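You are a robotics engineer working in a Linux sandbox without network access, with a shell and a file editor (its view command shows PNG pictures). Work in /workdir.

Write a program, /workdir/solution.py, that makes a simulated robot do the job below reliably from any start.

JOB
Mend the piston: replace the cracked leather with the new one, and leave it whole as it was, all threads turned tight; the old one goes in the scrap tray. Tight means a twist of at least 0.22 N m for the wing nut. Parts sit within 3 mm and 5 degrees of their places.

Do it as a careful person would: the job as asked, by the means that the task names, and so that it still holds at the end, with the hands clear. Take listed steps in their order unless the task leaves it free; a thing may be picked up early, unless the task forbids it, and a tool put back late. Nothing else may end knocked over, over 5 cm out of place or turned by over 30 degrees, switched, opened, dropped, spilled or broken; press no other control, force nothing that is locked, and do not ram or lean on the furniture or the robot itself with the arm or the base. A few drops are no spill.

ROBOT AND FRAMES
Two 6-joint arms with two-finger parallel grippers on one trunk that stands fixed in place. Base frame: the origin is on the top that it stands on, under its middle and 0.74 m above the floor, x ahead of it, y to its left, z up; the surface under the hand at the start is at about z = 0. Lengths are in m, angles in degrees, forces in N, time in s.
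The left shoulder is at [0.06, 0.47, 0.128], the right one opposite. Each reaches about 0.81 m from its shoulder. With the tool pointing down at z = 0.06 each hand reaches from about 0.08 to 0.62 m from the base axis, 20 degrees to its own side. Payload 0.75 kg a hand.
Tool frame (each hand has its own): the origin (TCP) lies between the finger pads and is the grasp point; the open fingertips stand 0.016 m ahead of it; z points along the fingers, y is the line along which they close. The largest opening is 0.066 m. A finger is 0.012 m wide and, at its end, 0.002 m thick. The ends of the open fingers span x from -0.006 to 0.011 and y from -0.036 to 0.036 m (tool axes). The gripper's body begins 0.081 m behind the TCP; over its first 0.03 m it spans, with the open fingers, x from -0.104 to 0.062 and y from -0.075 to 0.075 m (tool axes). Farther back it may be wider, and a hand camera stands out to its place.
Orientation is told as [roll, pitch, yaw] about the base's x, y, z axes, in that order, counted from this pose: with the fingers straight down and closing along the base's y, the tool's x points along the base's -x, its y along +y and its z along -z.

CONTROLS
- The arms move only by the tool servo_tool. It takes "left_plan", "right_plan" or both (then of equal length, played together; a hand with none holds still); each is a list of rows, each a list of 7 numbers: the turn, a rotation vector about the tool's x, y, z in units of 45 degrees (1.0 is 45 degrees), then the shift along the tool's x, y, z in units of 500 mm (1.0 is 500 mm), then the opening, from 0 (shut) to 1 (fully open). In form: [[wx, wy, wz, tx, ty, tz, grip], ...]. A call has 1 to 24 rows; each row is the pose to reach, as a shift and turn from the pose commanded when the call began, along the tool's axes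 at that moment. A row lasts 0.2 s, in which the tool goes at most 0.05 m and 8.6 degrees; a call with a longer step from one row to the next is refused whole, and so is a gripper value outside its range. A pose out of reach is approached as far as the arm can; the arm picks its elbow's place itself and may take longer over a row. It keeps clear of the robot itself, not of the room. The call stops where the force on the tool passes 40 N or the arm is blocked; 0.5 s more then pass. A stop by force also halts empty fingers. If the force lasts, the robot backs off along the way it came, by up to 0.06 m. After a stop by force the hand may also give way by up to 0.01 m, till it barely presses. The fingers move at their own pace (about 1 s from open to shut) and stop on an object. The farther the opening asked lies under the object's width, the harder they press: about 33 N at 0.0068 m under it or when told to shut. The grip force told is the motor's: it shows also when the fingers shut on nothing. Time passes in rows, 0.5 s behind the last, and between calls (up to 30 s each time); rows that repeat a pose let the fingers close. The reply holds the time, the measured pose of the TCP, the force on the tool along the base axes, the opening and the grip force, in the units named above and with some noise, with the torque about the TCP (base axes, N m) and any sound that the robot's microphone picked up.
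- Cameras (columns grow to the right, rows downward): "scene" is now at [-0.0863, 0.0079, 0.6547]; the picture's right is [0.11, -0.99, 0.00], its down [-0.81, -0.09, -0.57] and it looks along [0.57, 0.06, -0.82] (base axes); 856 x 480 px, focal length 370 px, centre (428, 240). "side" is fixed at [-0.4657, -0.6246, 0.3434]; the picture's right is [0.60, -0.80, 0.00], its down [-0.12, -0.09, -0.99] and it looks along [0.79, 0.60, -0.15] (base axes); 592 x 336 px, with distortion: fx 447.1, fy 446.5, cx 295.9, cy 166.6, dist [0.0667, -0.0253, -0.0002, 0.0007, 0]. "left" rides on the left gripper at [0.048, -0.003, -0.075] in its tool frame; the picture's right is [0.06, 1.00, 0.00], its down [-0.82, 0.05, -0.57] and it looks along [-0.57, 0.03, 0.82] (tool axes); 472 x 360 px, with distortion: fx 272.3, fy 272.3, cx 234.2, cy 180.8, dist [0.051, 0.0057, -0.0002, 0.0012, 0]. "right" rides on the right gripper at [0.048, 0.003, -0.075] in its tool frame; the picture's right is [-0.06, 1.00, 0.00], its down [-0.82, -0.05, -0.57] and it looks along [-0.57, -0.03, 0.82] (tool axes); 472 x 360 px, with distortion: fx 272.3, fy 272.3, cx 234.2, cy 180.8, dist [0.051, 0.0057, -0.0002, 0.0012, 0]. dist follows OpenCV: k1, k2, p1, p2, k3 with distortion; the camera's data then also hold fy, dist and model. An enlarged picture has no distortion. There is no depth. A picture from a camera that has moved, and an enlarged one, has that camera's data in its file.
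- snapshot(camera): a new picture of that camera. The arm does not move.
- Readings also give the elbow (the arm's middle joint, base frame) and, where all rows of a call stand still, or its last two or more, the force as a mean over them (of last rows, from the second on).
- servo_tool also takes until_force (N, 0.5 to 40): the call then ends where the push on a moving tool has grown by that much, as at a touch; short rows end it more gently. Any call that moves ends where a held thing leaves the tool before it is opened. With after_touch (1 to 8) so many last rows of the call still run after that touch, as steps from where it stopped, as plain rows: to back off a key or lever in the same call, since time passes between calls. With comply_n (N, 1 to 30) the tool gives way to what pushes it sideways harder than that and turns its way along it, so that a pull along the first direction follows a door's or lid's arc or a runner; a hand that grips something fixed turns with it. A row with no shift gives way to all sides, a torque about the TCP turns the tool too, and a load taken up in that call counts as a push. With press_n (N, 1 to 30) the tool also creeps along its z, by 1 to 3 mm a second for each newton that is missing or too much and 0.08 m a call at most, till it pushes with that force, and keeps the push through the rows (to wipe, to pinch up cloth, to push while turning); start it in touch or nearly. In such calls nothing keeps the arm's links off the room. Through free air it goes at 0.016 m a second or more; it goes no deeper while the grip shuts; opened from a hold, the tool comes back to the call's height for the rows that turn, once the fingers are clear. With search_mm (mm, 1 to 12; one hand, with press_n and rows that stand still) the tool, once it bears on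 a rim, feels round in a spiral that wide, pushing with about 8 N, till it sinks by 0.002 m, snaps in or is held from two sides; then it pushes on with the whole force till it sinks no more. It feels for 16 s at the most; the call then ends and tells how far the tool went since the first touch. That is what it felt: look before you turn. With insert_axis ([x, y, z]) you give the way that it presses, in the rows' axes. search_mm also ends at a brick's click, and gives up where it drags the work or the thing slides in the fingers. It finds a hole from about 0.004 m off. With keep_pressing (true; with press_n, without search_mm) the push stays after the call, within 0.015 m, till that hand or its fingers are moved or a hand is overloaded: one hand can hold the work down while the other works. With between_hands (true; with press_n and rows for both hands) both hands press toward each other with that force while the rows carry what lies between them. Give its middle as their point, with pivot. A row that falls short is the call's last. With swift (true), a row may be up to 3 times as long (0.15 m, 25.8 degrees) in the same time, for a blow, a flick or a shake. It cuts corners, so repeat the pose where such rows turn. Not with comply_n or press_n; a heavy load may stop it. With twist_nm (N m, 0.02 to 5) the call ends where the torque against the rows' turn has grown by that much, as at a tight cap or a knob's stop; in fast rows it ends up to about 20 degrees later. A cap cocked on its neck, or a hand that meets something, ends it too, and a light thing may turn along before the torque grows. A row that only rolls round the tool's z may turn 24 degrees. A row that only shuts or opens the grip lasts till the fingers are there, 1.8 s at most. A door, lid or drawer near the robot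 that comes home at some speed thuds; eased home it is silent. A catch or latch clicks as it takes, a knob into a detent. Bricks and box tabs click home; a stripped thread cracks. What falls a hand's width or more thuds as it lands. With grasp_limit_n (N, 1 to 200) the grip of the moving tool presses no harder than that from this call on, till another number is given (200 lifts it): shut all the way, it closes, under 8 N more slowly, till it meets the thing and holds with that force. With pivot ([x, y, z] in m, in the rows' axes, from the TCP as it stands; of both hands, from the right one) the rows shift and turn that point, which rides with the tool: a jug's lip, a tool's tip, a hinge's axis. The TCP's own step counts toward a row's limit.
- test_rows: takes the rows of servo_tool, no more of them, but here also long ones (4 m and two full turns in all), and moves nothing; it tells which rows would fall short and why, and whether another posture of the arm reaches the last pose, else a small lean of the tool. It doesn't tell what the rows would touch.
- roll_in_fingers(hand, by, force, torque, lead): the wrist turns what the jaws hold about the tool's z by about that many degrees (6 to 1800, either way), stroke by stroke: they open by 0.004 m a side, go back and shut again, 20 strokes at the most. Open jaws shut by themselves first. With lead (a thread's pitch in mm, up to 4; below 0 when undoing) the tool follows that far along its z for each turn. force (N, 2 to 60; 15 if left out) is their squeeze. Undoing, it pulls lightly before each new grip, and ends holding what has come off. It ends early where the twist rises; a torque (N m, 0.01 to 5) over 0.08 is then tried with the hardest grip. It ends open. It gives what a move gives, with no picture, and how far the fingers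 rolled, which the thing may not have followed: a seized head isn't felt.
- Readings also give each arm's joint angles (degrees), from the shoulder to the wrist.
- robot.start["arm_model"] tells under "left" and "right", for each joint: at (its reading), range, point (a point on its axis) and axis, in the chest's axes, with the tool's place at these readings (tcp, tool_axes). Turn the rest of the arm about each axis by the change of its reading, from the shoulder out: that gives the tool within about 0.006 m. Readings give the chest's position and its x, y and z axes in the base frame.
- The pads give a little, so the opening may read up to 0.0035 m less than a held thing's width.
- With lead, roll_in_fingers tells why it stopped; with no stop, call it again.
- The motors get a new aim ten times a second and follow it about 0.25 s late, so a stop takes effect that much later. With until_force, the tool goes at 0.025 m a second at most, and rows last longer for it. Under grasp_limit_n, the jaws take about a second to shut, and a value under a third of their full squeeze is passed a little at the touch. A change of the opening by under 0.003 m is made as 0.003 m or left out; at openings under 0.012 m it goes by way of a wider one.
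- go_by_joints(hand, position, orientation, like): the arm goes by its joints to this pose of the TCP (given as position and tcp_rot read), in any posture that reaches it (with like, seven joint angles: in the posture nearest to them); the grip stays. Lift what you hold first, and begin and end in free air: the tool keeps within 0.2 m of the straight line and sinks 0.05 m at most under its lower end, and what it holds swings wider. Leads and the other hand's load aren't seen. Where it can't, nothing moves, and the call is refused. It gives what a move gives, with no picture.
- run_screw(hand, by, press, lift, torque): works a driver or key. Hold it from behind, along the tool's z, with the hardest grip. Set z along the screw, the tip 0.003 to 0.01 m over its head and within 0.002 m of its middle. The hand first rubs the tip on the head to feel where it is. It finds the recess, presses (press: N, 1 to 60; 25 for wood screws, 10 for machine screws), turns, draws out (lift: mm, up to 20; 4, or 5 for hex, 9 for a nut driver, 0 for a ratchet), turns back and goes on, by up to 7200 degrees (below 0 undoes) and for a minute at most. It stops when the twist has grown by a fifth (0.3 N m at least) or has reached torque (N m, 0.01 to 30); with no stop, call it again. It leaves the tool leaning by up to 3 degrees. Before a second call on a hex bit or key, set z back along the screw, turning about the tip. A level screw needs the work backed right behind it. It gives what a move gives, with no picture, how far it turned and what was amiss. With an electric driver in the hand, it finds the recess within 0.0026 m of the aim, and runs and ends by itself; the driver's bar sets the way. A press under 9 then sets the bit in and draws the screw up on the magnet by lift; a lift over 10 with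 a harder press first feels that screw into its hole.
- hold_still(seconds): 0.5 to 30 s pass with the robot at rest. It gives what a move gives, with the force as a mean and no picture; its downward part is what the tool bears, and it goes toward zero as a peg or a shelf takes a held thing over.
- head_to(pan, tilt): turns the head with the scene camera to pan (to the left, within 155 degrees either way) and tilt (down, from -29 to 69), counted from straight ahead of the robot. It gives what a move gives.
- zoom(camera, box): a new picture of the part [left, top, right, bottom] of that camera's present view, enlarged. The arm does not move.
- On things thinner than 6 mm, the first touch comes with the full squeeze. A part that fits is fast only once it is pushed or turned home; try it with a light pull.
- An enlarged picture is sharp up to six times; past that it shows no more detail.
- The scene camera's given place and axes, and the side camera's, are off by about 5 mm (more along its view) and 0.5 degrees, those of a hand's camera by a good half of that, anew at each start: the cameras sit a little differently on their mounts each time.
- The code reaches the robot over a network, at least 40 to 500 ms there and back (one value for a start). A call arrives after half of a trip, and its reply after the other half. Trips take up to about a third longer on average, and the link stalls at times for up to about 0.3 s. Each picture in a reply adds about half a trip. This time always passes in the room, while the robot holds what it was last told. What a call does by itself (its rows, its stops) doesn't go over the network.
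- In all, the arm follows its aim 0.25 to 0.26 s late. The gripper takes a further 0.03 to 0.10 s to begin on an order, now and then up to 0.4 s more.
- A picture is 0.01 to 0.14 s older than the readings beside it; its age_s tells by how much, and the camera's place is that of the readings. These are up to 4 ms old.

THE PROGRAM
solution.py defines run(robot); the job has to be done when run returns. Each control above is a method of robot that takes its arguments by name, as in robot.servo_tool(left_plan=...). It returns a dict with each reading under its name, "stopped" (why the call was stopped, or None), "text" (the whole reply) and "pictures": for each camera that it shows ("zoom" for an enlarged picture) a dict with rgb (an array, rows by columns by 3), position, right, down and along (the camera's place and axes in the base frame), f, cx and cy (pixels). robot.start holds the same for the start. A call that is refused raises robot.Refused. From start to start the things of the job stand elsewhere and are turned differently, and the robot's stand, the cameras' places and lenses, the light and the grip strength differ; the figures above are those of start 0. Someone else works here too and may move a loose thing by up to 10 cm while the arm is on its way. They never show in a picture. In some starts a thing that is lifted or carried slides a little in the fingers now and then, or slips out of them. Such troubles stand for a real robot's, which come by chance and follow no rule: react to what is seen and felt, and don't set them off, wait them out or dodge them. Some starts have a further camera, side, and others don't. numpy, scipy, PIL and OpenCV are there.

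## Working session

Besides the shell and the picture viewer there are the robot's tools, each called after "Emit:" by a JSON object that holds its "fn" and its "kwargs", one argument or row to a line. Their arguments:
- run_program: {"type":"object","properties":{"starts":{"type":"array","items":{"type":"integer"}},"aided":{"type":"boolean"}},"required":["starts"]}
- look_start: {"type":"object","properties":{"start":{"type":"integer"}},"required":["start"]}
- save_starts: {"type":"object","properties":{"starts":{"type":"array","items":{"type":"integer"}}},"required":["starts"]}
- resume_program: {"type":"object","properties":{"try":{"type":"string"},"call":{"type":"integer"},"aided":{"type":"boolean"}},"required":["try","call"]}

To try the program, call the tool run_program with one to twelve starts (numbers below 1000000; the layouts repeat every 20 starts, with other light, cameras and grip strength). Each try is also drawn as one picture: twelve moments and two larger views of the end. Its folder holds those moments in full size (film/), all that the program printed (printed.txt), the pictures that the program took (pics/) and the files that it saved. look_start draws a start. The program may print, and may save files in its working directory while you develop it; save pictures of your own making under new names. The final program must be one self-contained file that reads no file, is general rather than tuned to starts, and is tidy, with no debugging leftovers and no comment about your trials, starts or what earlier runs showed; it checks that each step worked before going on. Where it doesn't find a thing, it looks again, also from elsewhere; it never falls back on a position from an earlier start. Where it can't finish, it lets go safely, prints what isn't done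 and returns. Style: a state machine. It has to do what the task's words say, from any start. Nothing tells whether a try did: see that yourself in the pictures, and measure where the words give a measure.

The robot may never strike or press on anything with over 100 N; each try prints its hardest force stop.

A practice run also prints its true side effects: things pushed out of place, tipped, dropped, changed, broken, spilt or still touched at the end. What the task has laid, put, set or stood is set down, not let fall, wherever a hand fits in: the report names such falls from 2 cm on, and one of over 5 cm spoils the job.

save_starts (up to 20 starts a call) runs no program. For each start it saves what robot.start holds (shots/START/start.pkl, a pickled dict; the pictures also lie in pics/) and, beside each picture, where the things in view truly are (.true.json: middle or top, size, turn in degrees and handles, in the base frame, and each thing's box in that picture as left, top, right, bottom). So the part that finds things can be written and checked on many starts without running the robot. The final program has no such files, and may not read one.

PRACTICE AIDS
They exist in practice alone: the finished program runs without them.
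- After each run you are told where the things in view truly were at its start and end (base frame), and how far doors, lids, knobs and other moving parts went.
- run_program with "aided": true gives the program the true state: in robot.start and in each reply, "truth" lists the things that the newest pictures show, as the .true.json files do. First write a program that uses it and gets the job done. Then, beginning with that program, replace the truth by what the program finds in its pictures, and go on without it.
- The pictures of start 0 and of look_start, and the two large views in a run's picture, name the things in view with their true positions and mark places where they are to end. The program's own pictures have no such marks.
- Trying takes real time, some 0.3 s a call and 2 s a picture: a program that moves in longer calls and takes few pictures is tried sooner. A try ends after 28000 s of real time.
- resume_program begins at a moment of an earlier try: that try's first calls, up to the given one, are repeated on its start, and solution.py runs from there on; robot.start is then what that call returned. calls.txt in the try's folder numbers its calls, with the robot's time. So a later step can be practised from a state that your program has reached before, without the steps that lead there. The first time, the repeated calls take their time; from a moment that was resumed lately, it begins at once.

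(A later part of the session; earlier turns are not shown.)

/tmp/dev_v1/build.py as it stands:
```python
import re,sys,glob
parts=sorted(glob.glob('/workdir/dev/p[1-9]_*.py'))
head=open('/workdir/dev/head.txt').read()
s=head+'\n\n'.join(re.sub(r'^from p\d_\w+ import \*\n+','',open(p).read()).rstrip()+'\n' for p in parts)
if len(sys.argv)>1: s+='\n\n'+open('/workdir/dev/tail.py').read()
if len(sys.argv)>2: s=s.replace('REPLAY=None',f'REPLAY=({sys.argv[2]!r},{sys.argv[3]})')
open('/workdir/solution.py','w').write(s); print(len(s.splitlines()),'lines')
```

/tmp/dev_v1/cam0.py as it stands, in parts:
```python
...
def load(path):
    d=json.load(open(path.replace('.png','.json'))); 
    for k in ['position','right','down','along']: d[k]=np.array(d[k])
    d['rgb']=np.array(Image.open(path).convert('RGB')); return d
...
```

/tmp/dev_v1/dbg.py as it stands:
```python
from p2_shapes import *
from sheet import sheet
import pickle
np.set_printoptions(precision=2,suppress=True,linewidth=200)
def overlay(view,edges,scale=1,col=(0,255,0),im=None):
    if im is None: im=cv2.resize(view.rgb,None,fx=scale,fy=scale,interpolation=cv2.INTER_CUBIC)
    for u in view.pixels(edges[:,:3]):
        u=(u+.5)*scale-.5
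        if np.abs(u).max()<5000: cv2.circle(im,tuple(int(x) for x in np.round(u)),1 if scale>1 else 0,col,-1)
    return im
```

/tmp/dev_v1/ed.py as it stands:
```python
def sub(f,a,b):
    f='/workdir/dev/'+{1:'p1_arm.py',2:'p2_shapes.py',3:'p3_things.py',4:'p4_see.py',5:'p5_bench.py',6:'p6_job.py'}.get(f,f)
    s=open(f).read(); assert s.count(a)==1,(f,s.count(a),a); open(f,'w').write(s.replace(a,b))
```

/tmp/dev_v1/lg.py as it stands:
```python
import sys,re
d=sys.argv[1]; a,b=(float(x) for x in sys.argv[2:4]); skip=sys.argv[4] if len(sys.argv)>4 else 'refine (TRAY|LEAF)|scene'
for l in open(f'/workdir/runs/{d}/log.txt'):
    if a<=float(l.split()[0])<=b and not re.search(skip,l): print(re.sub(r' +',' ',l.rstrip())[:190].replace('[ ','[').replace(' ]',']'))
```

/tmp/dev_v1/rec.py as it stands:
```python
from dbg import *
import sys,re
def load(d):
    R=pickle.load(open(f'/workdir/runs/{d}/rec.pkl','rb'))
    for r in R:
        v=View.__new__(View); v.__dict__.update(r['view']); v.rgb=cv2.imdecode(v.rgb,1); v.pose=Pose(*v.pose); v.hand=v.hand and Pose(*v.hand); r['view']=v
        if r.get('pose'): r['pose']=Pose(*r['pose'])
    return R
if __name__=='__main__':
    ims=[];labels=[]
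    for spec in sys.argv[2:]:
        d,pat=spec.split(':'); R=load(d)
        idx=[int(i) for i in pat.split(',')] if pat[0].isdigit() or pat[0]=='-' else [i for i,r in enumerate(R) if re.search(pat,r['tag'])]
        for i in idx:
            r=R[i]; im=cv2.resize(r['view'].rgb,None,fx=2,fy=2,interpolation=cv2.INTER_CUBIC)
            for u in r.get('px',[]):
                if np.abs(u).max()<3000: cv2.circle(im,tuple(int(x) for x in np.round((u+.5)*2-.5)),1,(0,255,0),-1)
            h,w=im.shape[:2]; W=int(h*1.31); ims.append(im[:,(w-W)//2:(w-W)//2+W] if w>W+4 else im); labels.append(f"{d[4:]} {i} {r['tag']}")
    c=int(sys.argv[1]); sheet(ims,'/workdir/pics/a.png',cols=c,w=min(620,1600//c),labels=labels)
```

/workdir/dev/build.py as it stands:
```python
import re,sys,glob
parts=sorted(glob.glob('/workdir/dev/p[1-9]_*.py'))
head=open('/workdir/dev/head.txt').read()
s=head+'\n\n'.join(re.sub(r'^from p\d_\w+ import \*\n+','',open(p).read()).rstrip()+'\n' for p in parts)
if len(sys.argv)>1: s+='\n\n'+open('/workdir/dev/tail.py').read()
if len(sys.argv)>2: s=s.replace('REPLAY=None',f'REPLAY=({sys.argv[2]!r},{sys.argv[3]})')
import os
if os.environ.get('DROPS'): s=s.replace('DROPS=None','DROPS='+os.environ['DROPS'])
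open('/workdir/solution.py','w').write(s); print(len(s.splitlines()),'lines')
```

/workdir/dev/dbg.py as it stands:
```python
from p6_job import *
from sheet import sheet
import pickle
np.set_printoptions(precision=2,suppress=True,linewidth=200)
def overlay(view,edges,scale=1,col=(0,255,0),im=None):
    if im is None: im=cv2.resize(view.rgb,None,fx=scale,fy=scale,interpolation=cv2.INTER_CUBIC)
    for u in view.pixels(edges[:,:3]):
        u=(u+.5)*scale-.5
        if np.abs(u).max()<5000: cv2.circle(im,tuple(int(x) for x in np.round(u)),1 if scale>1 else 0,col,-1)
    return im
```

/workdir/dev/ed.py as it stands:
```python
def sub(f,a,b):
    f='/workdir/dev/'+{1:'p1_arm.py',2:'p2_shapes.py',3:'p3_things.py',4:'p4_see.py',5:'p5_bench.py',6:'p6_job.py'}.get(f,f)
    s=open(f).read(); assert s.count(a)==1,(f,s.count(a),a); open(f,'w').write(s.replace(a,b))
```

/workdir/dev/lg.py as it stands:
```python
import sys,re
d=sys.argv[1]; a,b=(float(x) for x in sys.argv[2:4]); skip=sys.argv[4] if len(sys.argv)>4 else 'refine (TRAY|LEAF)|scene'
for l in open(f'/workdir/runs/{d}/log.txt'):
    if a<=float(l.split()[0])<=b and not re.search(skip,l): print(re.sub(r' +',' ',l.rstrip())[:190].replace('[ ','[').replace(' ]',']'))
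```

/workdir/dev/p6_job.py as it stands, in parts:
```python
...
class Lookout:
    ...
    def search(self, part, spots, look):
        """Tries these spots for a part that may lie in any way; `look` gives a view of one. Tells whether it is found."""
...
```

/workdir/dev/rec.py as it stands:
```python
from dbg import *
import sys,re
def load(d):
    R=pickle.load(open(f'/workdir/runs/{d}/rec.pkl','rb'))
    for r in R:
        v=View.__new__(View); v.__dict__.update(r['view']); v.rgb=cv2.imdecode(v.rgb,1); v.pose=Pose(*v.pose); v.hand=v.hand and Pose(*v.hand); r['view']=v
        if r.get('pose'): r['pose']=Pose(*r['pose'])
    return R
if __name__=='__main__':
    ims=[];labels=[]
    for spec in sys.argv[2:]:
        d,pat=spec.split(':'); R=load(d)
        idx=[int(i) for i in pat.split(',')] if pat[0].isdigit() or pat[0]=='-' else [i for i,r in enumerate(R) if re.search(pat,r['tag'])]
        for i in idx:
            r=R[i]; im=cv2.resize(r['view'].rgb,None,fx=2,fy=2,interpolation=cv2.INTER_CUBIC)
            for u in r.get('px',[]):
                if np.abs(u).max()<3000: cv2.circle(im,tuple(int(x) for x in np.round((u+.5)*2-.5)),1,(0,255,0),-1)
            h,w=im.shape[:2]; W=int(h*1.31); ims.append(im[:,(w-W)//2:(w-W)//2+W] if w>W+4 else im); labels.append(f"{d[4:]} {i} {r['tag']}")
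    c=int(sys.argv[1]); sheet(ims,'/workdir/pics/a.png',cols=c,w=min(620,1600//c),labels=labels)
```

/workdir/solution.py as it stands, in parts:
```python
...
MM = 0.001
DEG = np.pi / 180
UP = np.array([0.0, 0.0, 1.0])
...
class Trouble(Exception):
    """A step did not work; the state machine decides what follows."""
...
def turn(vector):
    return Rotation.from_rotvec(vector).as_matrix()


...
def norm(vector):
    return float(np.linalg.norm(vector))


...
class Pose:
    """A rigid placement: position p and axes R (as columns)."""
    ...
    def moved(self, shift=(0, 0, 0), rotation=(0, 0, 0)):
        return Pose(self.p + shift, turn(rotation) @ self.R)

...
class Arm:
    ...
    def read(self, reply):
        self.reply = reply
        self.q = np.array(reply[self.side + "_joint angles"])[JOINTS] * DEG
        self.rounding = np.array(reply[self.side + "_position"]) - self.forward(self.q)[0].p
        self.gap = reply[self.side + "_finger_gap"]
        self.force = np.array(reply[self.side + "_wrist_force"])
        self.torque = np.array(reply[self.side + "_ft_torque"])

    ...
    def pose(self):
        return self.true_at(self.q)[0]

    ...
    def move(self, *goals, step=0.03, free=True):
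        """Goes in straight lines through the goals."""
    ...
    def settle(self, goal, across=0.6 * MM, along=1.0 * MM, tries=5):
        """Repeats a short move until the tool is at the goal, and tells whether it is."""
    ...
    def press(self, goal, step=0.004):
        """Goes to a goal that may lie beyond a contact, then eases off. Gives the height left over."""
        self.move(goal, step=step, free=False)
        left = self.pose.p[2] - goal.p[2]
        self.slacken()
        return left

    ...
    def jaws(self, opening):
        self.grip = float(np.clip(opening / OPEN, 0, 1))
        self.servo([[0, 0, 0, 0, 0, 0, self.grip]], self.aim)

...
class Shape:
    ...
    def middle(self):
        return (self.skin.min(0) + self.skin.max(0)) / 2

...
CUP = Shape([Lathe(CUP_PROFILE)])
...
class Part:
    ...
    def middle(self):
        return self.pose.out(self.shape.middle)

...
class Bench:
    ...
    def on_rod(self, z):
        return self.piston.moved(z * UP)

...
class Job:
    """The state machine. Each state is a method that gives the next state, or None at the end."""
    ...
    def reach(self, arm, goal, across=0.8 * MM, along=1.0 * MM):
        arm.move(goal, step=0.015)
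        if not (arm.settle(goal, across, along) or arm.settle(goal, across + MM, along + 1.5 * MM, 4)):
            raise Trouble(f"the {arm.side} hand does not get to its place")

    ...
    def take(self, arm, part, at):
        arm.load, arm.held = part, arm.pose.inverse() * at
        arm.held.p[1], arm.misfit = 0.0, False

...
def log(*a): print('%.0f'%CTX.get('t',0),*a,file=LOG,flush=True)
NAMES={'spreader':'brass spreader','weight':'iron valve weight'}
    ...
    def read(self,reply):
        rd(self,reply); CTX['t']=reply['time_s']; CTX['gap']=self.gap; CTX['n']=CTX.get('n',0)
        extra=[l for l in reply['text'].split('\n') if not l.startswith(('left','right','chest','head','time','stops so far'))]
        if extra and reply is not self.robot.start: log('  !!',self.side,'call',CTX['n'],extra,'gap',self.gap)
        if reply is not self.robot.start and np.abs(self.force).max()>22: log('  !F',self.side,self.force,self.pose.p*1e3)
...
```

```bash
cd /workdir/dev; cat > _e.py <<'EOF'
from ed import sub
sub(3,'''THREAD_TOP = 0.116      # the nut's underside where it leaves the thread
''','''THREAD_FOOT = 0.094     # where the thread begins to stand out from the shank
THREAD_TOP = 0.116      # the nut's underside where it leaves the thread
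''')
sub(3,'''    seat: its underside's height on the rod; width: what the fingers close on;
''','''    seat: its underside's height on the rod; bore: its hole's length; width: what the fingers close on;
''')
sub(3,'seat, radius, height, width, grip, opening, overturned=None):','seat, radius, height, bore, width, grip, opening, overturned=None):')
sub(3,'''        self.seat, self.radius, self.height, self.width, self.grip, self.opening = (
            np.array([seat, radius, height, width, grip, opening]) * MM)''','''        self.seat, self.radius, self.height, self.bore, self.width, self.grip, self.opening = (
            np.array([seat, radius, height, bore, width, grip, opening]) * MM)''')
sub(5,'"cracked leather", CUP, 62, 28, 18, 55','"cracked leather", CUP, 62, 28, 18, 4, 55')
sub(5,'"new leather", CUP, 62, 28, 18, 55','"new leather", CUP, 62, 28, 18, 4, 55')
sub(5,'SPREADER, 66, 22, 26, 25.3','SPREADER, 66, 22, 26, 26, 25.3')
sub(5,'WEIGHT, 92, 20, 14, 39.2','WEIGHT, 92, 20, 14, 14, 39.2')
sub(5,'NUT, 106, 27, 28, 23.2','NUT, 106, 27, 28, 16, 23.2')
sub(6,'''        bench.stack.remove(part)
        for _ in range(5):
''','''        bench.stack.remove(part)
        if part.seat + part.bore < THREAD_FOOT:
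            self.ease_onto_thread(arm, arm.pose.moved((THREAD_FOOT - part.seat - part.bore) * UP))
        for _ in range(5):
''')
sub(6,'''    def set_down(self, arm, hand):''','''    def ease_onto_thread(self, arm, hand):
        """Lifts a part over the thread's foot, which it meets with the hand at this pose and which catches it off centre."""
        across = hand.R[:, 1] * [1, 1, 0]
        nudge = across * np.clip((hand.p - self.bench.piston.p) @ across, -MM, MM)
        if arm.pose.p[2] < hand.p[2] - 6 * MM:
            arm.move(hand.moved(nudge - 3 * MM * UP), step=0.008)
            nudge = np.zeros(3)
        for attempt in range(24):
            below = Pose(arm.pose.p + nudge, hand.R)
            caught = arm.press(below, below.moved(4.5 * MM * UP)) < -2.2 * MM
            if not caught and arm.pose.p[2] > hand.p[2] + 4 * MM:
                return
            nudge = caught * turn(attempt * 137 * DEG * UP) @ [1.3 * MM, 0, 0]
        raise Trouble(f"the {arm.load.name} is caught on the rod")

    def set_down(self, arm, hand):''')
sub(1,'''    def press(self, goal, step=0.004):
        """Goes to a goal that may lie beyond a contact, then eases off. Gives the height left over."""
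        self.move(goal, step=step, free=False)
        left = self.pose.p[2] - goal.p[2]''','''    def press(self, *goals, step=0.004):
        """Goes to a goal that may lie beyond a contact, then eases off. Gives the height left over."""
        self.move(*goals, step=step, free=False)
        left = self.pose.p[2] - goals[-1].p[2]''')
EOF
python3 _e.py; cat > exp_seam.py <<'EOF'

class Done(BaseException): pass
_lo=Job.lift_off
def lift_off(self, part):
    bench, arm = self.bench, self.left
    if CTX['n']<REPLAY[1]:
        e=Job.ease_onto_thread; Job.ease_onto_thread=lambda *a:None; _lo(self,part); Job.ease_onto_thread=e; return
    def true(): return [t for t in arm.robot.snapshot(camera='left')['truth'] if t['name']==NAMES.get(part.name,part.name)][0]
    grasp=arm.pose; p0=bench.piston; self.take(arm,part,bench.on_rod(part.seat))
    for off in [(0,0),(0,2),(0,-2),(0,0),(2,0),(-2,0),(2,2),(-2,2),(-2,-2),(2,-2),(0,0),(0,0)]:
        start=arm.pose; z0=true()['centre'][2]; off=np.r_[off,0]*MM; arm.load=part
        self.ease_onto_thread(arm, arm.pose.moved(off+(THREAD_FOOT - part.seat - part.bore) * UP)) if part.shape is CUP else (arm.press(arm.pose.moved(off)),self.ease_onto_thread(arm, arm.pose.moved((THREAD_FOOT - part.seat - part.bore) * UP)))
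        arm.move(arm.pose.moved(.012*UP),step=.008,free=False)
        t=true(); log('X',off*1e3,'end',(arm.pose.p-start.p)*1e3,'slide %.0f'%((arm.pose.p[2]-start.p[2]-t['centre'][2]+z0)*1e3),t['centre'],t['tilt'],arm.gap)
        arm.load=None; arm.press(start.moved(-.003*UP),step=.008); arm.jaws(part.opening); arm.move(grasp.moved(.006*UP)); self.reach(arm,grasp); arm.jaws(0)
    raise Done
Job.lift_off=lift_off
_run=run
def run(robot):
    try: _run(robot)
    except Done: pass
EOF
DROPS="{'wing nut':1,'p':1}" python3 build.py d 020_start0 155; cat exp_seam.py >> /workdir/solution.py
```

```text
1938 lines
```

Emit:
{"fn": "resume_program", "kwargs": {
  "try": "020_start0",
  "call": 155,
  "aided": true
}}

```text
start 0: the program ran to its end; ended at 600 s after 202 calls; force stops 0; side effects: piston leather old is still touched; picture: runs/024_start0/film.png
truly, at the start (base frame, m): new leather middle [0.258, 0.278, 0.009], turned 70.0 degrees; brass spreader middle [0.27, 0.05, 0.079], turned -90.0 degrees; iron valve weight middle [0.27, 0.05, 0.099], turned -90.0 degrees; wing nut middle [0.27, 0.05, 0.12], turned -90.0 degrees; cracked leather middle [0.27, 0.05, 0.071], turned -90.0 degrees; scrap tray top [0.255, -0.112, 0.004], turned -103.0 degrees; piston leaflet middle [0.566, -0.022, 0.133], turned -99.0 degrees; scrap tray middle [0.255, -0.112, 0.013], turned -103.0 degrees
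truly, at the end (base frame, m): new leather middle [0.258, 0.278, 0.009], turned 70.0 degrees; brass spreader middle [0.143, 0.082, 0.013], turned -163.0 degrees; iron valve weight middle [0.34, 0.179, 0.007], turned -136.0 degrees; wing nut middle [0.21, 0.153, 0.014], turned -38.0 degrees; cracked leather middle [0.27, 0.051, 0.071], turned -86.0 degrees; scrap tray top [0.255, -0.112, 0.004], turned -103.0 degrees; scrap tray middle [0.255, -0.112, 0.013], turned -103.0 degrees; piston leaflet middle [0.566, -0.022, 0.133], turned -99.0 degrees
Trouble: the wing nut has left the left hand
```

```bash
cd /workdir/runs; d=$(ls -d 024*); cat > /workdir/dev/seam.py <<'EOF'
import sys,re
out=''
for l in open(f'/workdir/runs/{sys.argv[1]}/log.txt'):
    if float(l.split()[0])<float(sys.argv[2]): continue
    m=re.search(r'press left \[(.*?)\] left (\S+) F \[(.*?)\]',l)
    if m and float(m[2])<1.9: out+=' %.0f(%s)'%(float(m[1].split()[2]),m[2])
    if ' X ' in l or 'TROUBLE' in l: print(re.sub(' +',' ',l.strip())[:100],out); out=''
EOF
python3 ../dev/seam.py $d 300
```

```text
346 X [0. 0. 0.] end [ 0.6 -0.2 46.7] slide 2 [0.27, 0.051, 0.118] 1 0.0547  91(0.6)
391 X [0. 2. 0.] end [-1.6 0.4 49.2] slide 4 [0.27, 0.051, 0.116] 1 0.0546  90(0.2) 90(-4.3) 90(-4.3) 91(-3.3) 91(-4.5) 91(-4.4) 93(-2.8) 93(-4.2) 93(-4.4) 93(-4.4) 93(-4.3) 98(0.2)
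409 X [ 0. -2. 0.] end [ 0.7 -0.3 45.4] slide -1 [0.271, 0.05, 0.117] 0 0.0546  90(-0.3) 95(-0.2)
429 X [0. 0. 0.] end [ 1.2 -0.8 45.3] slide -1 [0.271, 0.049, 0.117] 0 0.0546  98(-0.5)
447 X [2. 0. 0.] end [ 1.1 -0.5 48. ] slide -0 [0.271, 0.05, 0.119] 0 0.0542  92(1.2) 97(0.2)
467 X [-2. 0. 0.] end [ 0.1 -1.6 45.8] slide -0 [0.27, 0.049, 0.117] 0 0.0542  91(-0.9) 96(0.8)
490 X [2. 2. 0.] end [-0.4 0.1 44.8] slide 1 [0.269, 0.051, 0.115] 1 0.0541  90(-1.1) 90(-4.0) 90(-4.5) 95(0.0)
511 X [-2. 2. 0.] end [-0.4 -0.1 49.1] slide 0 [0.27, 0.05, 0.12] 1 0.0542  98(-0.5)
531 X [-2. -2. 0.] end [ 0.3 -1.1 46.9] slide -0 [0.27, 0.049, 0.118] 0 0.0542  92(1.1) 98(1.4)
552 X [ 2. -2. 0.] end [ 1.1 -0.6 47.9] slide -0 [0.27, 0.049, 0.119] 0 0.0542  90(0.2) 94(-1.0) 98(0.1)
572 X [0. 0. 0.] end [-0.5 0.7 48. ] slide 0 [0.27, 0.051, 0.119] 0 0.0542  92(0.2) 97(0.5)
590 X [0. 0. 0.] end [ 0.6 -0.4 46.5] slide -1 [0.271, 0.05, 0.118] 0 0.0542  93(0.6) 97(-0.2)
```

```bash
cd /workdir/dev; cat > _e.py <<'EOF'
from ed import sub
sub(6,'''            below = Pose(arm.pose.p + nudge, hand.R)
            caught = arm.press(below, below.moved(4.5 * MM * UP)) < -2.2 * MM
''','''            level = Pose(arm.pose.p + nudge, hand.R)
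            caught = arm.press(level.moved(-norm(nudge) * UP), level.moved(4.5 * MM * UP)) < -2.2 * MM
''')
sub(6,'@ [1.3 * MM, 0, 0]','@ [1.6 * MM, 0, 0]')
EOF
python3 _e.py; sed -i 's/for off in .*/for off in [(0,3),(0,-3),(3,0),(-3,0),(3,3),(-3,3),(-3,-3),(3,-3),(0,3),(0,-4),(4,0),(-4,0)]:/' exp_seam.py
sed -i "s/out+=' %.0f(%s)'%(float(m\[1\].split()\[2\]),m\[2\])/out+=' [%s](%s)'%(re.sub(' +',' ',m[1].strip()),m[2])/" seam.py
DROPS="{'wing nut':1,'p':1}" python3 build.py d 020_start0 155; cat exp_seam.py >> /workdir/solution.py
```

```text
1938 lines
```

Emit:
{"fn": "resume_program", "kwargs": {
  "try": "020_start0",
  "call": 155,
  "aided": true
}}

```text
start 0: the program ran to its end; ended at 682 s after 257 calls; force stops 0; side effects: piston leather old is still touched; picture: runs/025_start0/film.png
truly, at the start (base frame, m): new leather middle [0.258, 0.278, 0.009], turned 70.0 degrees; brass spreader middle [0.27, 0.05, 0.079], turned -90.0 degrees; iron valve weight middle [0.27, 0.05, 0.099], turned -90.0 degrees; wing nut middle [0.27, 0.05, 0.12], turned -90.0 degrees; cracked leather middle [0.27, 0.05, 0.071], turned -90.0 degrees; scrap tray top [0.255, -0.112, 0.004], turned -103.0 degrees; piston leaflet middle [0.566, -0.022, 0.133], turned -99.0 degrees; scrap tray middle [0.255, -0.112, 0.013], turned -103.0 degrees
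truly, at the end (base frame, m): new leather middle [0.258, 0.278, 0.009], turned 70.0 degrees; brass spreader middle [0.143, 0.082, 0.013], turned -163.0 degrees; iron valve weight middle [0.34, 0.179, 0.007], turned -136.0 degrees; wing nut middle [0.21, 0.153, 0.014], turned -38.0 degrees; cracked leather middle [0.27, 0.049, 0.071], turned -94.0 degrees; scrap tray top [0.255, -0.112, 0.004], turned -103.0 degrees; scrap tray middle [0.255, -0.112, 0.013], turned -103.0 degrees; piston leaflet middle [0.566, -0.022, 0.133], turned -99.0 degrees
Trouble: the wing nut has left the left hand
Trouble: the cracked leather has left the left hand
```

```bash
cd /workdir/runs; d=$(ls -d 025*); python3 ../dev/seam.py $d 300
```

```text
376 TROUBLE Trouble('the cracked leather has left the left hand') call 186 ['take_off:1374', 'lift_o  [277.6 48.3 89.7](0.0) [277.4 48.5 90.1](-4.1) [277.4 48.5 90.1](-4.5) [277.4 48.5 90.3](-4.2) [277.2 48.7 91.4](-3.3) [277.2 48.7 91.4](-4.4) [276.8 48.5 92.5](-3.3) [276.6 48.7 92.9](-4.1) [275.5 48.6 94.7](-2.6) [275.2 48.7 94.5](-3.8) [275. 49. 95.3](-3.8) [274.5 48.8 97.](-2.7) [274. 49.4 97.7](-3.8) [273.6 49.3 98.](-4.0)
435 X [0. 3. 0.] end [-1.2 2.2 47.1] slide 3 [0.27, 0.051, 0.115] 1 0.0547  [277.3 52.1 88.8](-1.1) [277.3 52.2 89.7](-3.5) [277.4 52.2 89.7](-4.5) [276.7 52.1 93.4](-0.7) [276.7 52.2 93.5](-4.3) [276.6 52.2 93.6](-4.3) [276.8 52.6 98.1](-0.1)
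459 X [ 0. -3. 0.] end [-0.4 0. 49.1] slide 0 [0.271, 0.049, 0.12] 0 0.0547  [277.7 50.2 87.9](-0.5) [278. 50.5 91.5](-1.1) [277.8 50.6 96.4](0.4)
477 X [3. 0. 0.] end [-0.6 0.4 45.9] slide -0 [0.271, 0.049, 0.117] 0 0.0547  [277.2 50.3 90.1](0.8) [277.3 50.5 95.1](0.5)
496 X [-3. 0. 0.] end [-0.5 0.4 46.5] slide 0 [0.27, 0.049, 0.117] 0 0.0547  [278.8 50.2 92.1](0.3) [278.3 50.2 97.4](0.8)
514 X [3. 3. 0.] end [ 0.1 2.1 46.1] slide 0 [0.271, 0.051, 0.117] 0 0.0547  [278. 51.9 90.7](0.1) [277.6 52. 95.4](0.0)
542 X [-3. 3. 0.] end [-2.7 1.7 48.6] slide 6 [0.269, 0.051, 0.114] 1 0.0547  [276.3 52.4 91.5](0.1) [275.7 52.2 93.5](-2.4) [275.5 52.2 93.6](-4.4) [274.6 51.6 98.9](0.7)
561 X [-3. -3. 0.] end [-0.8 -0.6 46.4] slide -1 [0.27, 0.049, 0.118] 0 0.0547  [277.7 50.3 92.](0.4) [277.8 50.5 97.](0.6)
587 X [ 3. -3. 0.] end [ 0.9 -0.6 45. ] slide 1 [0.271, 0.049, 0.116] 1 0.0547  [278.1 50.1 88.](-1.3) [278. 50. 90.5](-2.0) [278.2 50.3 93.1](-1.9) [278.5 50.4 96.5](-1.1)
603 X [0. 3. 0.] end [ 0. 1.2 44.7] slide 1 [0.271, 0.049, 0.115] 0 0.0547 
628 X [ 0. -4. 0.] end [ 0. 0.2 44.7] slide -0 [0.27, 0.049, 0.116] 0 0.0547  [277.9 50. 86.](-2.4) [277.9 50. 88.3](-2.1) [277.7 50.1 92.](-0.9) [278.2 50.2 95.5](-1.1)
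649 X [4. 0. 0.] end [-0.4 1.1 48.7] slide -0 [0.271, 0.049, 0.12] 0 0.0547  [277.9 50.1 88.7](0.4) [277.8 50.4 93.3](0.1) [278. 50.2 99.1](1.3)
670 X [-4. 0. 0.] end [-0.7 0.4 47.5] slide -1 [0.27, 0.049, 0.119] 0 0.0547  [277.8 50.2 92.6](1.4) [277.5 50.3 97.8](0.8)
```

```bash
cd /workdir/dev; python3 - <<'EOF'
s=open('p6_job.py').read(); a=s.index('    def ease_onto_thread'); b=s.index('    def set_down')
s=s[:a]+'''    def ease_onto_thread(self, arm, hand):
        """Lifts a part over the thread's foot, which it meets with the hand at this pose.

        The foot catches a part that is off centre; swaying it under a light pull frees it.
        """
        foot, caught = hand.p[2], False
        if arm.pose.p[2] < foot - 6 * MM:
            arm.move(hand.moved(-3 * MM * UP), step=0.008)
        for attempt in range(14):
            goal = Pose(arm.pose.p + 4.5 * MM * UP, hand.R)
            sways = [goal.moved(turn(attempt * 67 * DEG * UP) @ [side * 4 * MM, 0, -1.5 * MM]) for side in (1, -1) if caught]
            caught = arm.press(*sways, goal) < -2.5 * MM
            if caught:
                foot = max(foot, arm.pose.p[2])
            elif arm.pose.p[2] > foot + 6 * MM:
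                return
        raise Trouble(f"the {arm.load.name} is caught on the rod")

'''+s[b:]
open('p6_job.py','w').write(s)
EOF
sed -i 's/for off in .*/for off in [(0,0),(0,3),(0,-3),(3,0),(-3,0),(3,3),(-3,3),(-3,-3),(3,-3),(0,3),(0,4),(-4,2),(-4,0)]:/' exp_seam.py
DROPS="{'wing nut':1,'p':1}" python3 build.py d 020_start0 155; cat exp_seam.py >> /workdir/solution.py
```

```text
1941 lines
```

Emit:
{"fn": "resume_program", "kwargs": {
  "try": "020_start0",
  "call": 155,
  "aided": true
}}

```text
start 0: the program ran to its end; ended at 953 s after 391 calls; force stops 0; side effects: none; picture: runs/026_start0/film.png
truly, at the start (base frame, m): new leather middle [0.258, 0.278, 0.009], turned 70.0 degrees; brass spreader middle [0.27, 0.05, 0.079], turned -90.0 degrees; iron valve weight middle [0.27, 0.05, 0.099], turned -90.0 degrees; wing nut middle [0.27, 0.05, 0.12], turned -90.0 degrees; cracked leather middle [0.27, 0.05, 0.071], turned -90.0 degrees; scrap tray top [0.255, -0.112, 0.004], turned -103.0 degrees; piston leaflet middle [0.566, -0.022, 0.133], turned -99.0 degrees; scrap tray middle [0.255, -0.112, 0.013], turned -103.0 degrees
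truly, at the end (base frame, m): new leather middle [0.258, 0.278, 0.009], turned 70.0 degrees; brass spreader middle [0.143, 0.082, 0.013], turned -163.0 degrees; iron valve weight middle [0.34, 0.179, 0.007], turned -136.0 degrees; wing nut middle [0.21, 0.153, 0.014], turned -38.0 degrees; cracked leather middle [0.124, -0.021, 0.009], turned 171.0 degrees; scrap tray top [0.255, -0.112, 0.004], turned -103.0 degrees; scrap tray middle [0.255, -0.112, 0.013], turned -103.0 degrees
Trouble: the wing nut has left the left hand
Trouble: the cracked leather is caught on the rod
Trouble: the piston does not look as it should
Trouble: the piston does not look as it should
Trouble: the piston does not look as it should
Trouble: the piston does not look as it should
Trouble: the piston does not look as it should
Trouble: the piston does not look as it should
Trouble: the piston does not look as it should
Trouble: the piston does not look as it should
Trouble: the piston does not look as it should
Trouble: the piston does not look as it should
Trouble: the piston does not look as it should
Trouble: the piston does not look as it should
Trouble: the piston does not look as it should
Trouble: the piston does not look as it should
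Trouble: the piston does not look as it should
Trouble: the piston does not look as it should
Trouble: the piston does not look as it should
Trouble: the piston does not look as it should
Trouble: the piston does not look as it should
Not done: the new leather is not on the piston; the spreader is not on the piston; the weight is not on the piston; the wing nut is not on the piston; the cracked leather is not in the tray; the wing nut is not tight
```

```bash
cd /workdir/runs; d=$(ls -d 026*); python3 ../dev/seam.py $d 300
```

```text
351 X [0. 0. 0.] end [-0. 0.2 47.6] slide 3 [0.27, 0.051, 0.118] 1 0.0547  [278. 48.3 89.6](-0.5) [277.4 48.4 90.6](-3.4) [278.1 48.2 95.4](0.3) [277.7 48.3 98.6](-0.5)
375 X [0. 3. 0.] end [ 0.6 0.7 48.7] slide -0 [0.27, 0.051, 0.12] 1 0.0547  [277.4 48.2 89.2](-1.0) [277.4 48.1 89.7](-3.8) [277.6 48.1 93.9](-0.3) [277.3 48.1 97.6](-0.8)
396 X [ 0. -3. 0.] end [ 1. -1.4 48.8] slide -0 [0.271, 0.049, 0.12] 0 0.0549  [278.7 46.4 90.4](-1.1) [279.1 46.5 95.2](0.3) [278.8 46.4 99.3](-0.5)
417 X [3. 0. 0.] end [ 0.3 1. 48.9] slide -0 [0.27, 0.051, 0.12] 0 0.0547  [278.4 46.9 91.2](0.8) [278.8 46.8 94.](-1.0) [278.6 47.4 98.5](-0.1)
437 X [-3. 0. 0.] end [ 0.7 0.7 49.2] slide 0 [0.27, 0.051, 0.12] 0 0.0547  [277.8 48.1 90.](-0.8) [277.9 48. 94.8](0.4) [278.1 47.5 99.9](0.7)
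464 X [3. 3. 0.] end [ 1.2 1.2 50.1] slide 1 [0.27, 0.051, 0.12] 1 0.0547  [278.9 48.3 89.7](-0.3) [278.6 48.4 91.3](-2.9) [279. 47.9 95.8](-0.2) [278.7 48.3 99.5](-1.0)
520 TROUBLE Trouble('the cracked leather is caught on the rod') call 290 ['take_off:1374', 'lift_off  [277.3 48.4 88.6](-0.8) [277.4 48.4 90.7](-2.4) [276.9 48.4 91.3](-3.9) [276.9 48.4 91.3](-4.4) [276.8 48.3 91.3](-4.3) [276.9 48.3 91.2](-4.3) [276.8 48.4 91.4](-4.3) [276.8 48.4 91.4](-4.5) [276.8 48.3 91.4](-4.4) [276.8 48.3 91.1](-4.4) [276.7 48.3 91.5](-4.1) [276.7 48.3 91.5](-4.4) [276.7 48.3 91.6](-4.5) [276.7 48.4 91.6](-4.5)
562 TROUBLE Trouble('the piston does not look as it should') call 314 ['take_off:1369', 'over_piston 
583 TROUBLE Trouble('the piston does not look as it should') call 326 ['take_off:1369', 'over_piston 
604 TROUBLE Trouble('the piston does not look as it should') call 338 ['take_off:1369', 'over_piston 
625 TROUBLE Trouble('the piston does not look as it should') call 351 ['take_off:1369', 'over_piston 
646 TROUBLE Trouble('the piston does not look as it should') call 364 ['take_off:1369', 'over_piston 
668 TROUBLE Trouble('the piston does not look as it should') call 377 ['take_off:1369', 'over_piston 
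690 TROUBLE Trouble('the piston does not look as it should') call 390 ['take_off:1369', 'over_piston 
712 TROUBLE Trouble('the piston does not look as it should') call 403 ['take_off:1369', 'over_piston 
733 TROUBLE Trouble('the piston does not look as it should') call 416 ['take_off:1369', 'over_piston 
755 TROUBLE Trouble('the piston does not look as it should') call 429 ['take_off:1369', 'over_piston 
776 TROUBLE Trouble('the piston does not look as it should') call 441 ['take_off:1369', 'over_piston 
797 TROUBLE Trouble('the piston does not look as it should') call 454 ['take_off:1369', 'over_piston 
818 TROUBLE Trouble('the piston does not look as it should') call 467 ['take_off:1369', 'over_piston 
839 TROUBLE Trouble('the piston does not look as it should') call 480 ['take_off:1369', 'over_piston 
860 TROUBLE Trouble('the piston does not look as it should') call 493 ['take_off:1369', 'over_piston 
881 TROUBLE Trouble('the piston does not look as it should') call 505 ['take_off:1369', 'over_piston 
902 TROUBLE Trouble('the piston does not look as it should') call 518 ['take_off:1369', 'over_piston 
922 TROUBLE Trouble('the piston does not look as it should') call 530 ['take_off:1369', 'over_piston 
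943 TROUBLE Trouble('the piston does not look as it should') call 542 ['take_off:1369', 'over_piston 
```

```bash
cd /workdir/dev; python3 lg.py 026_start0 519 563 'refine' | cut -c1-170; python3 rec.py 3 026_start0:$(grep -A40 "caught on the rod" ../runs/026_start0/log.txt | grep -oE "#[0-9]+ piston" | head -3 | tr -dc '0-9\n' | paste -sd,)
```

```text
520 press left [276.7 48.4 91.6] left -4.5 F [0.8 -1.6 -8.2]
520 TROUBLE Trouble('the cracked leather is caught on the rod') call 290 ['take_off:1374', 'lift_off:1953', 'ease_onto_thread:1739']
520 RECOVER call 290 ['cracked leather', None] 1 cpu 52
521 shut left [275.5 48.4 113.3] yaw -3 lean 0.4 q6 55 0.0542
523 SURVEY call 292 ['cracked leather', None] 1 cpu 52
530 true cracked leather [310. 476. 199.] -83.0 3
530 #30 stand CUP scene [263.5 278. 1.4] [-0.2 -0.1 0.3] -1 0.94
530 #31 stand SPREADER scene [150.4 81.3 -0.3] [-0.8 7.2 -0.3] -77 0.86
530 #32 stand WEIGHT scene [347.3 180.1 0.3] [1.4 1.4 0.3] -45 0.91
530 #33 stand NUT scene [216.5 152.7 0.1] [-0.1 -0.1 0.3] 53 0.82
530 PARK call 300 ['cracked leather', None] 1 cpu 56
530 #34 held CUP [-2.6 -0.3 26.1] d [-1.3 -0.3 4.4] [1.2 0.2 1.7] 0.76
545 true cracked leather [121. -20. 58.] 170.0 2
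545 #35 held CUP [-2.7 -0.3 26.1] d [-0.2 0. 0.1] [-0. -0.2 -0.1] 0.73
553 press left [134.5 -29.5 1.3] left 5.6 F [0.5 -4.6 -0.2]
556 TAKE_OFF call 310 [None, None] 1 cpu 58
562 true cracked leather [124. -21. 9.] 171.0 0
562 #36 piston [-0.3 0.2 -0.5] [0.9 0.2 0.2] 587 0.49
562 #37 piston wide [0. 0.2 -0.6] [1. -0. 0.2] 587 0.54
562 #38 piston [-0.3 0.1 0.1] [-0. 0.2 -0.] 583 0.47
562 TROUBLE Trouble('the piston does not look as it should') call 314 ['take_off:1369', 'over_piston:1548', 'sight:1599']
562 RECOVER call 314 [None, None] 1 cpu 59
562 SURVEY call 314 [None, None] 1 cpu 59
```

View /workdir/pics/a.png

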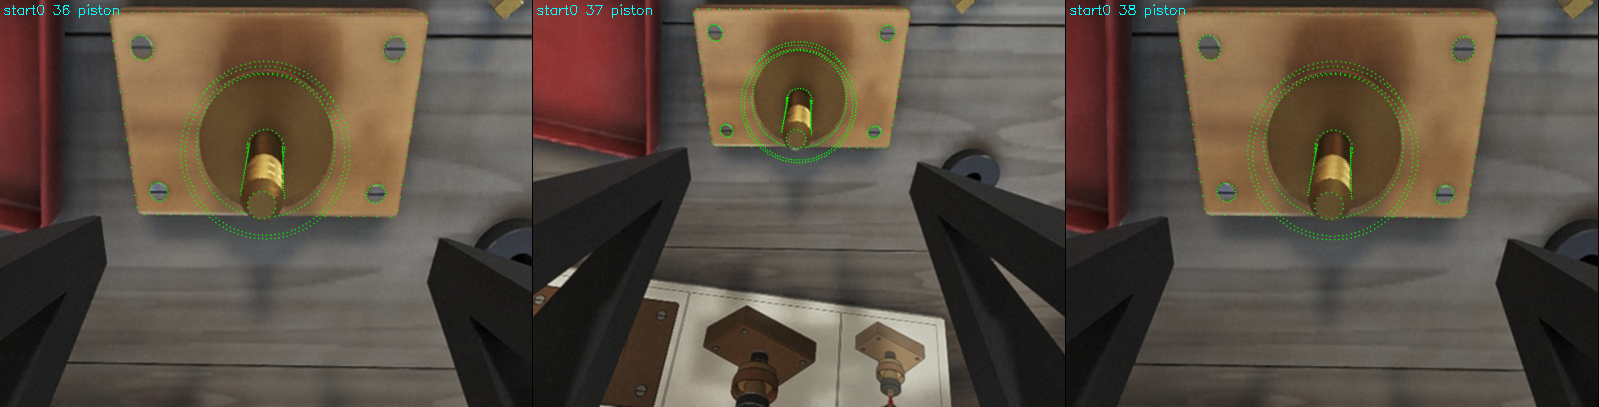

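```bash
cd /workdir/dev; python3 - <<'EOF'
s=open('p6_job.py').read(); a=s.index('    def ease_onto_thread'); b=s.index('    def set_down')
s=s[:a]+'''    def ease_onto_thread(self, arm, hand):
        """Lifts a part over the thread's foot, which it meets with the hand at this pose and which catches it off centre."""
        foot = hand.p[2]
        if arm.pose.p[2] < foot - 6 * MM:
            arm.move(hand.moved(-3 * MM * UP), step=0.008)
        for _ in range(16):
            if arm.press(Pose(arm.pose.p + 4.5 * MM * UP, hand.R)) < -2.5 * MM:
                foot = max(foot, arm.pose.p[2])
                self.centre_on_rod(arm, Pose(arm.pose.p - 2 * MM * UP, hand.R))
            elif arm.pose.p[2] > foot + 6 * MM:
                return

    def centre_on_rod(self, arm, hand):
        """Feels for the rod on four sides of the held part's hole, and goes to the middle."""
        ends = []
        for side in ((0, 0), (4, 0), (-4, 0), (0, 4), (0, -4)):
            arm.move(hand.moved([*np.array(side) * MM, 0]), step=0.004, free=False)
            ends.append(arm.pose.p[:2])
        arm.settle(Pose([*np.mean(ends[1:], 0), hand.p[2]], hand.R), 0.4 * MM, 2 * MM, 4)

'''+s[b:]
open('p6_job.py','w').write(s)
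from ed import sub
sub(1,'''    def press(self, *goals, step=0.004):
        """Goes to a goal that may lie beyond a contact, then eases off. Gives the height left over."""
        self.move(*goals, step=step, free=False)
        left = self.pose.p[2] - goals[-1].p[2]''','''    def press(self, goal, step=0.004):
        """Goes to a goal that may lie beyond a contact, then eases off. Gives the height left over."""
        self.move(goal, step=step, free=False)
        left = self.pose.p[2] - goal.p[2]''')
EOF
sed -i 's/    grasp=arm.pose; p0/    bench.stack.remove(part); grasp=arm.pose; p0/' exp_seam.py
DROPS="{'wing nut':1,'p':1}" python3 build.py d 020_start0 155; cat exp_seam.py >> /workdir/solution.py
```

```text
1943 lines
```

Emit:
{"fn": "resume_program", "kwargs": {
  "try": "020_start0",
  "call": 155,
  "aided": true
}}

```text
start 0: the program ran to its end; ended at 970 s after 472 calls; force stops 0; side effects: piston leather old is still touched; picture: runs/027_start0/film.png
truly, at the start (base frame, m): new leather middle [0.258, 0.278, 0.009], turned 70.0 degrees; brass spreader middle [0.27, 0.05, 0.079], turned -90.0 degrees; iron valve weight middle [0.27, 0.05, 0.099], turned -90.0 degrees; wing nut middle [0.27, 0.05, 0.12], turned -90.0 degrees; cracked leather middle [0.27, 0.05, 0.071], turned -90.0 degrees; scrap tray top [0.255, -0.112, 0.004], turned -103.0 degrees; piston leaflet middle [0.566, -0.022, 0.133], turned -99.0 degrees; scrap tray middle [0.255, -0.112, 0.013], turned -103.0 degrees
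truly, at the end (base frame, m): new leather middle [0.258, 0.278, 0.009], turned 70.0 degrees; brass spreader middle [0.143, 0.082, 0.013], turned -163.0 degrees; iron valve weight middle [0.34, 0.179, 0.007], turned -136.0 degrees; wing nut middle [0.21, 0.153, 0.014], turned -38.0 degrees; cracked leather middle [0.27, 0.051, 0.071], turned -88.0 degrees; scrap tray top [0.255, -0.112, 0.004], turned -103.0 degrees; scrap tray middle [0.255, -0.112, 0.013], turned -103.0 degrees; piston leaflet middle [0.566, -0.022, 0.133], turned -99.0 degrees
Trouble: the wing nut has left the left hand
```

```bash
cd /workdir/runs; d=$(ls -d 027*); python3 ../dev/seam.py $d 300
```

```text
388 X [0. 0. 0.] end [-0.3 0. 50.3] slide 2 [0.269, 0.051, 0.121] 1 0.0547  [277.9 48.3 89.7](-0.3) [277.7 48.4 90.](-4.1) [277.7 48.4 89.8](-2.7) [277.6 48.2 90.](-1.8) [277.6 48.2 90.](-4.4) [277.3 47.9 92.6](0.1) [277.9 47.9 97.7](0.5)
534 X [0. 3. 0.] end [-0.3 0.6 42.1] slide 4 [0.27, 0.051, 0.109] 2 0.0547  [278.2 48.1 89.7](-1.6) [277.9 48.3 90.2](-3.8) [278. 48.6 90.](-1.9) [277.8 48.2 90.7](-3.6) [277.8 48.5 90.6](-1.5) [277.5 48.4 91.5](-3.5) [277.6 48.4 91.7](-2.1) [277.6 48.4 91.7](-4.4) [277.6 48.3 91.8](-1.7) [277.6 48.2 91.9](-4.4) [277.5 48.4 92.1](-3.5) [277.2 48.3 92.1](-1.6) [277.2 48.3 92.1](-4.4) [277.4 48.4 92.](-1.9) [277.1 48.6 93.7](-2.8) [277.3 48.3 93.7](-2.7)
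552 X [ 0. -3. 0.] end [ 0.1 -0.3 47.3] slide 0 [0.27, 0.05, 0.118] 0 0.0546  [277.7 47.1 90.8](0.0) [277.2 46.8 96.6](1.2)
571 X [3. 0. 0.] end [ 1.1 -1.2 47.2] slide -1 [0.271, 0.05, 0.119] 0 0.0546  [278.1 47.2 91.8](0.3) [278.2 46.9 96.7](0.3)
593 X [-3. 0. 0.] end [-1.1 0.2 48.8] slide -0 [0.269, 0.051, 0.12] 0 0.0546  [276.7 47.8 91.8](-0.5) [277.2 47.7 95.2](-0.8) [276.7 47.9 100.2](0.5)
663 X [3. 3. 0.] end [-0.2 -0.1 48.8] slide -0 [0.27, 0.05, 0.12] 1 0.0544  [277.5 48.2 90.7](-0.9) [277.6 48.2 91.](-4.3) [277.6 48.5 90.4](-2.4) [277.7 48.4 90.4](-4.0) [277.5 48.2 91.2](-2.2) [277.4 48.2 91.3](-4.3) [277.4 48. 94.1](-0.0) [277.2 48.1 99.3](0.6)
746 X [-3. 3. 0.] end [-0.4 0.6 46.2] slide 1 [0.269, 0.051, 0.116] 2 0.0542  [278.1 48.2 89.2](-1.2) [277.8 48.4 90.5](-3.1) [277.7 48.5 90.4](-3.0) [278. 48.8 90.4](-2.8) [277.9 48.5 90.5](-1.9) [277.9 48.6 90.4](-4.4) [277.9 48.3 90.2](-2.4) [277.8 48.4 90.8](-3.8) [277.6 48.2 92.7](-1.4) [277.9 48.4 97.2](-0.3)
770 X [-3. -3. 0.] end [-0.4 -0.9 51.3] slide 0 [0.269, 0.049, 0.122] 0 0.0541  [276.4 47.2 90.6](-1.1) [276.5 47.4 95.7](0.5)
793 X [ 3. -3. 0.] end [ 0.7 -1.2 48. ] slide 0 [0.271, 0.049, 0.119] 0 0.0542  [276.8 46.9 90.5](0.2) [277.4 46.9 94.5](-0.4) [277.7 46.8 97.9](-1.1)
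828 X [0. 3. 0.] end [-0.4 0.5 51.3] slide 1 [0.27, 0.051, 0.121] 1 0.0541  [277.7 48.3 90.](-0.9) [277.4 48.5 91.8](-2.6) [278. 47.8 95.5](1.0) [277.2 48.5 100.9](0.8)
864 X [0. 4. 0.] end [ 0.3 0.6 47.1] slide 0 [0.27, 0.051, 0.118] 0 0.0541  [277.2 48.2 90.7](-1.9) [277.2 48.4 90.9](-4.2) [277.4 48.5 94.4](0.4) [277.8 48.7 98.2](-0.7)
907 X [-4. 2. 0.] end [ 0.3 0.3 45.6] slide 1 [0.269, 0.051, 0.116] 1 0.0541  [277.4 48.2 89.8](-0.5) [277.3 48.5 90.3](-3.9) [277.4 48.6 90.5](-3.3) [277.1 48.2 93.6](-1.1) [276.9 48.1 97.5](-0.7)
957 X [-4. 0. 0.] end [-0.1 0.4 47.8] slide 1 [0.269, 0.051, 0.118] 1 0.0542  [277.1 48.3 90.](-1.2) [276.9 48.2 90.8](-3.7) [277.1 48.4 90.8](-2.1) [277. 48.4 90.9](-4.3) [276.8 48. 94.8](1.8) [276.6 48.1 98.9](-0.4)
```

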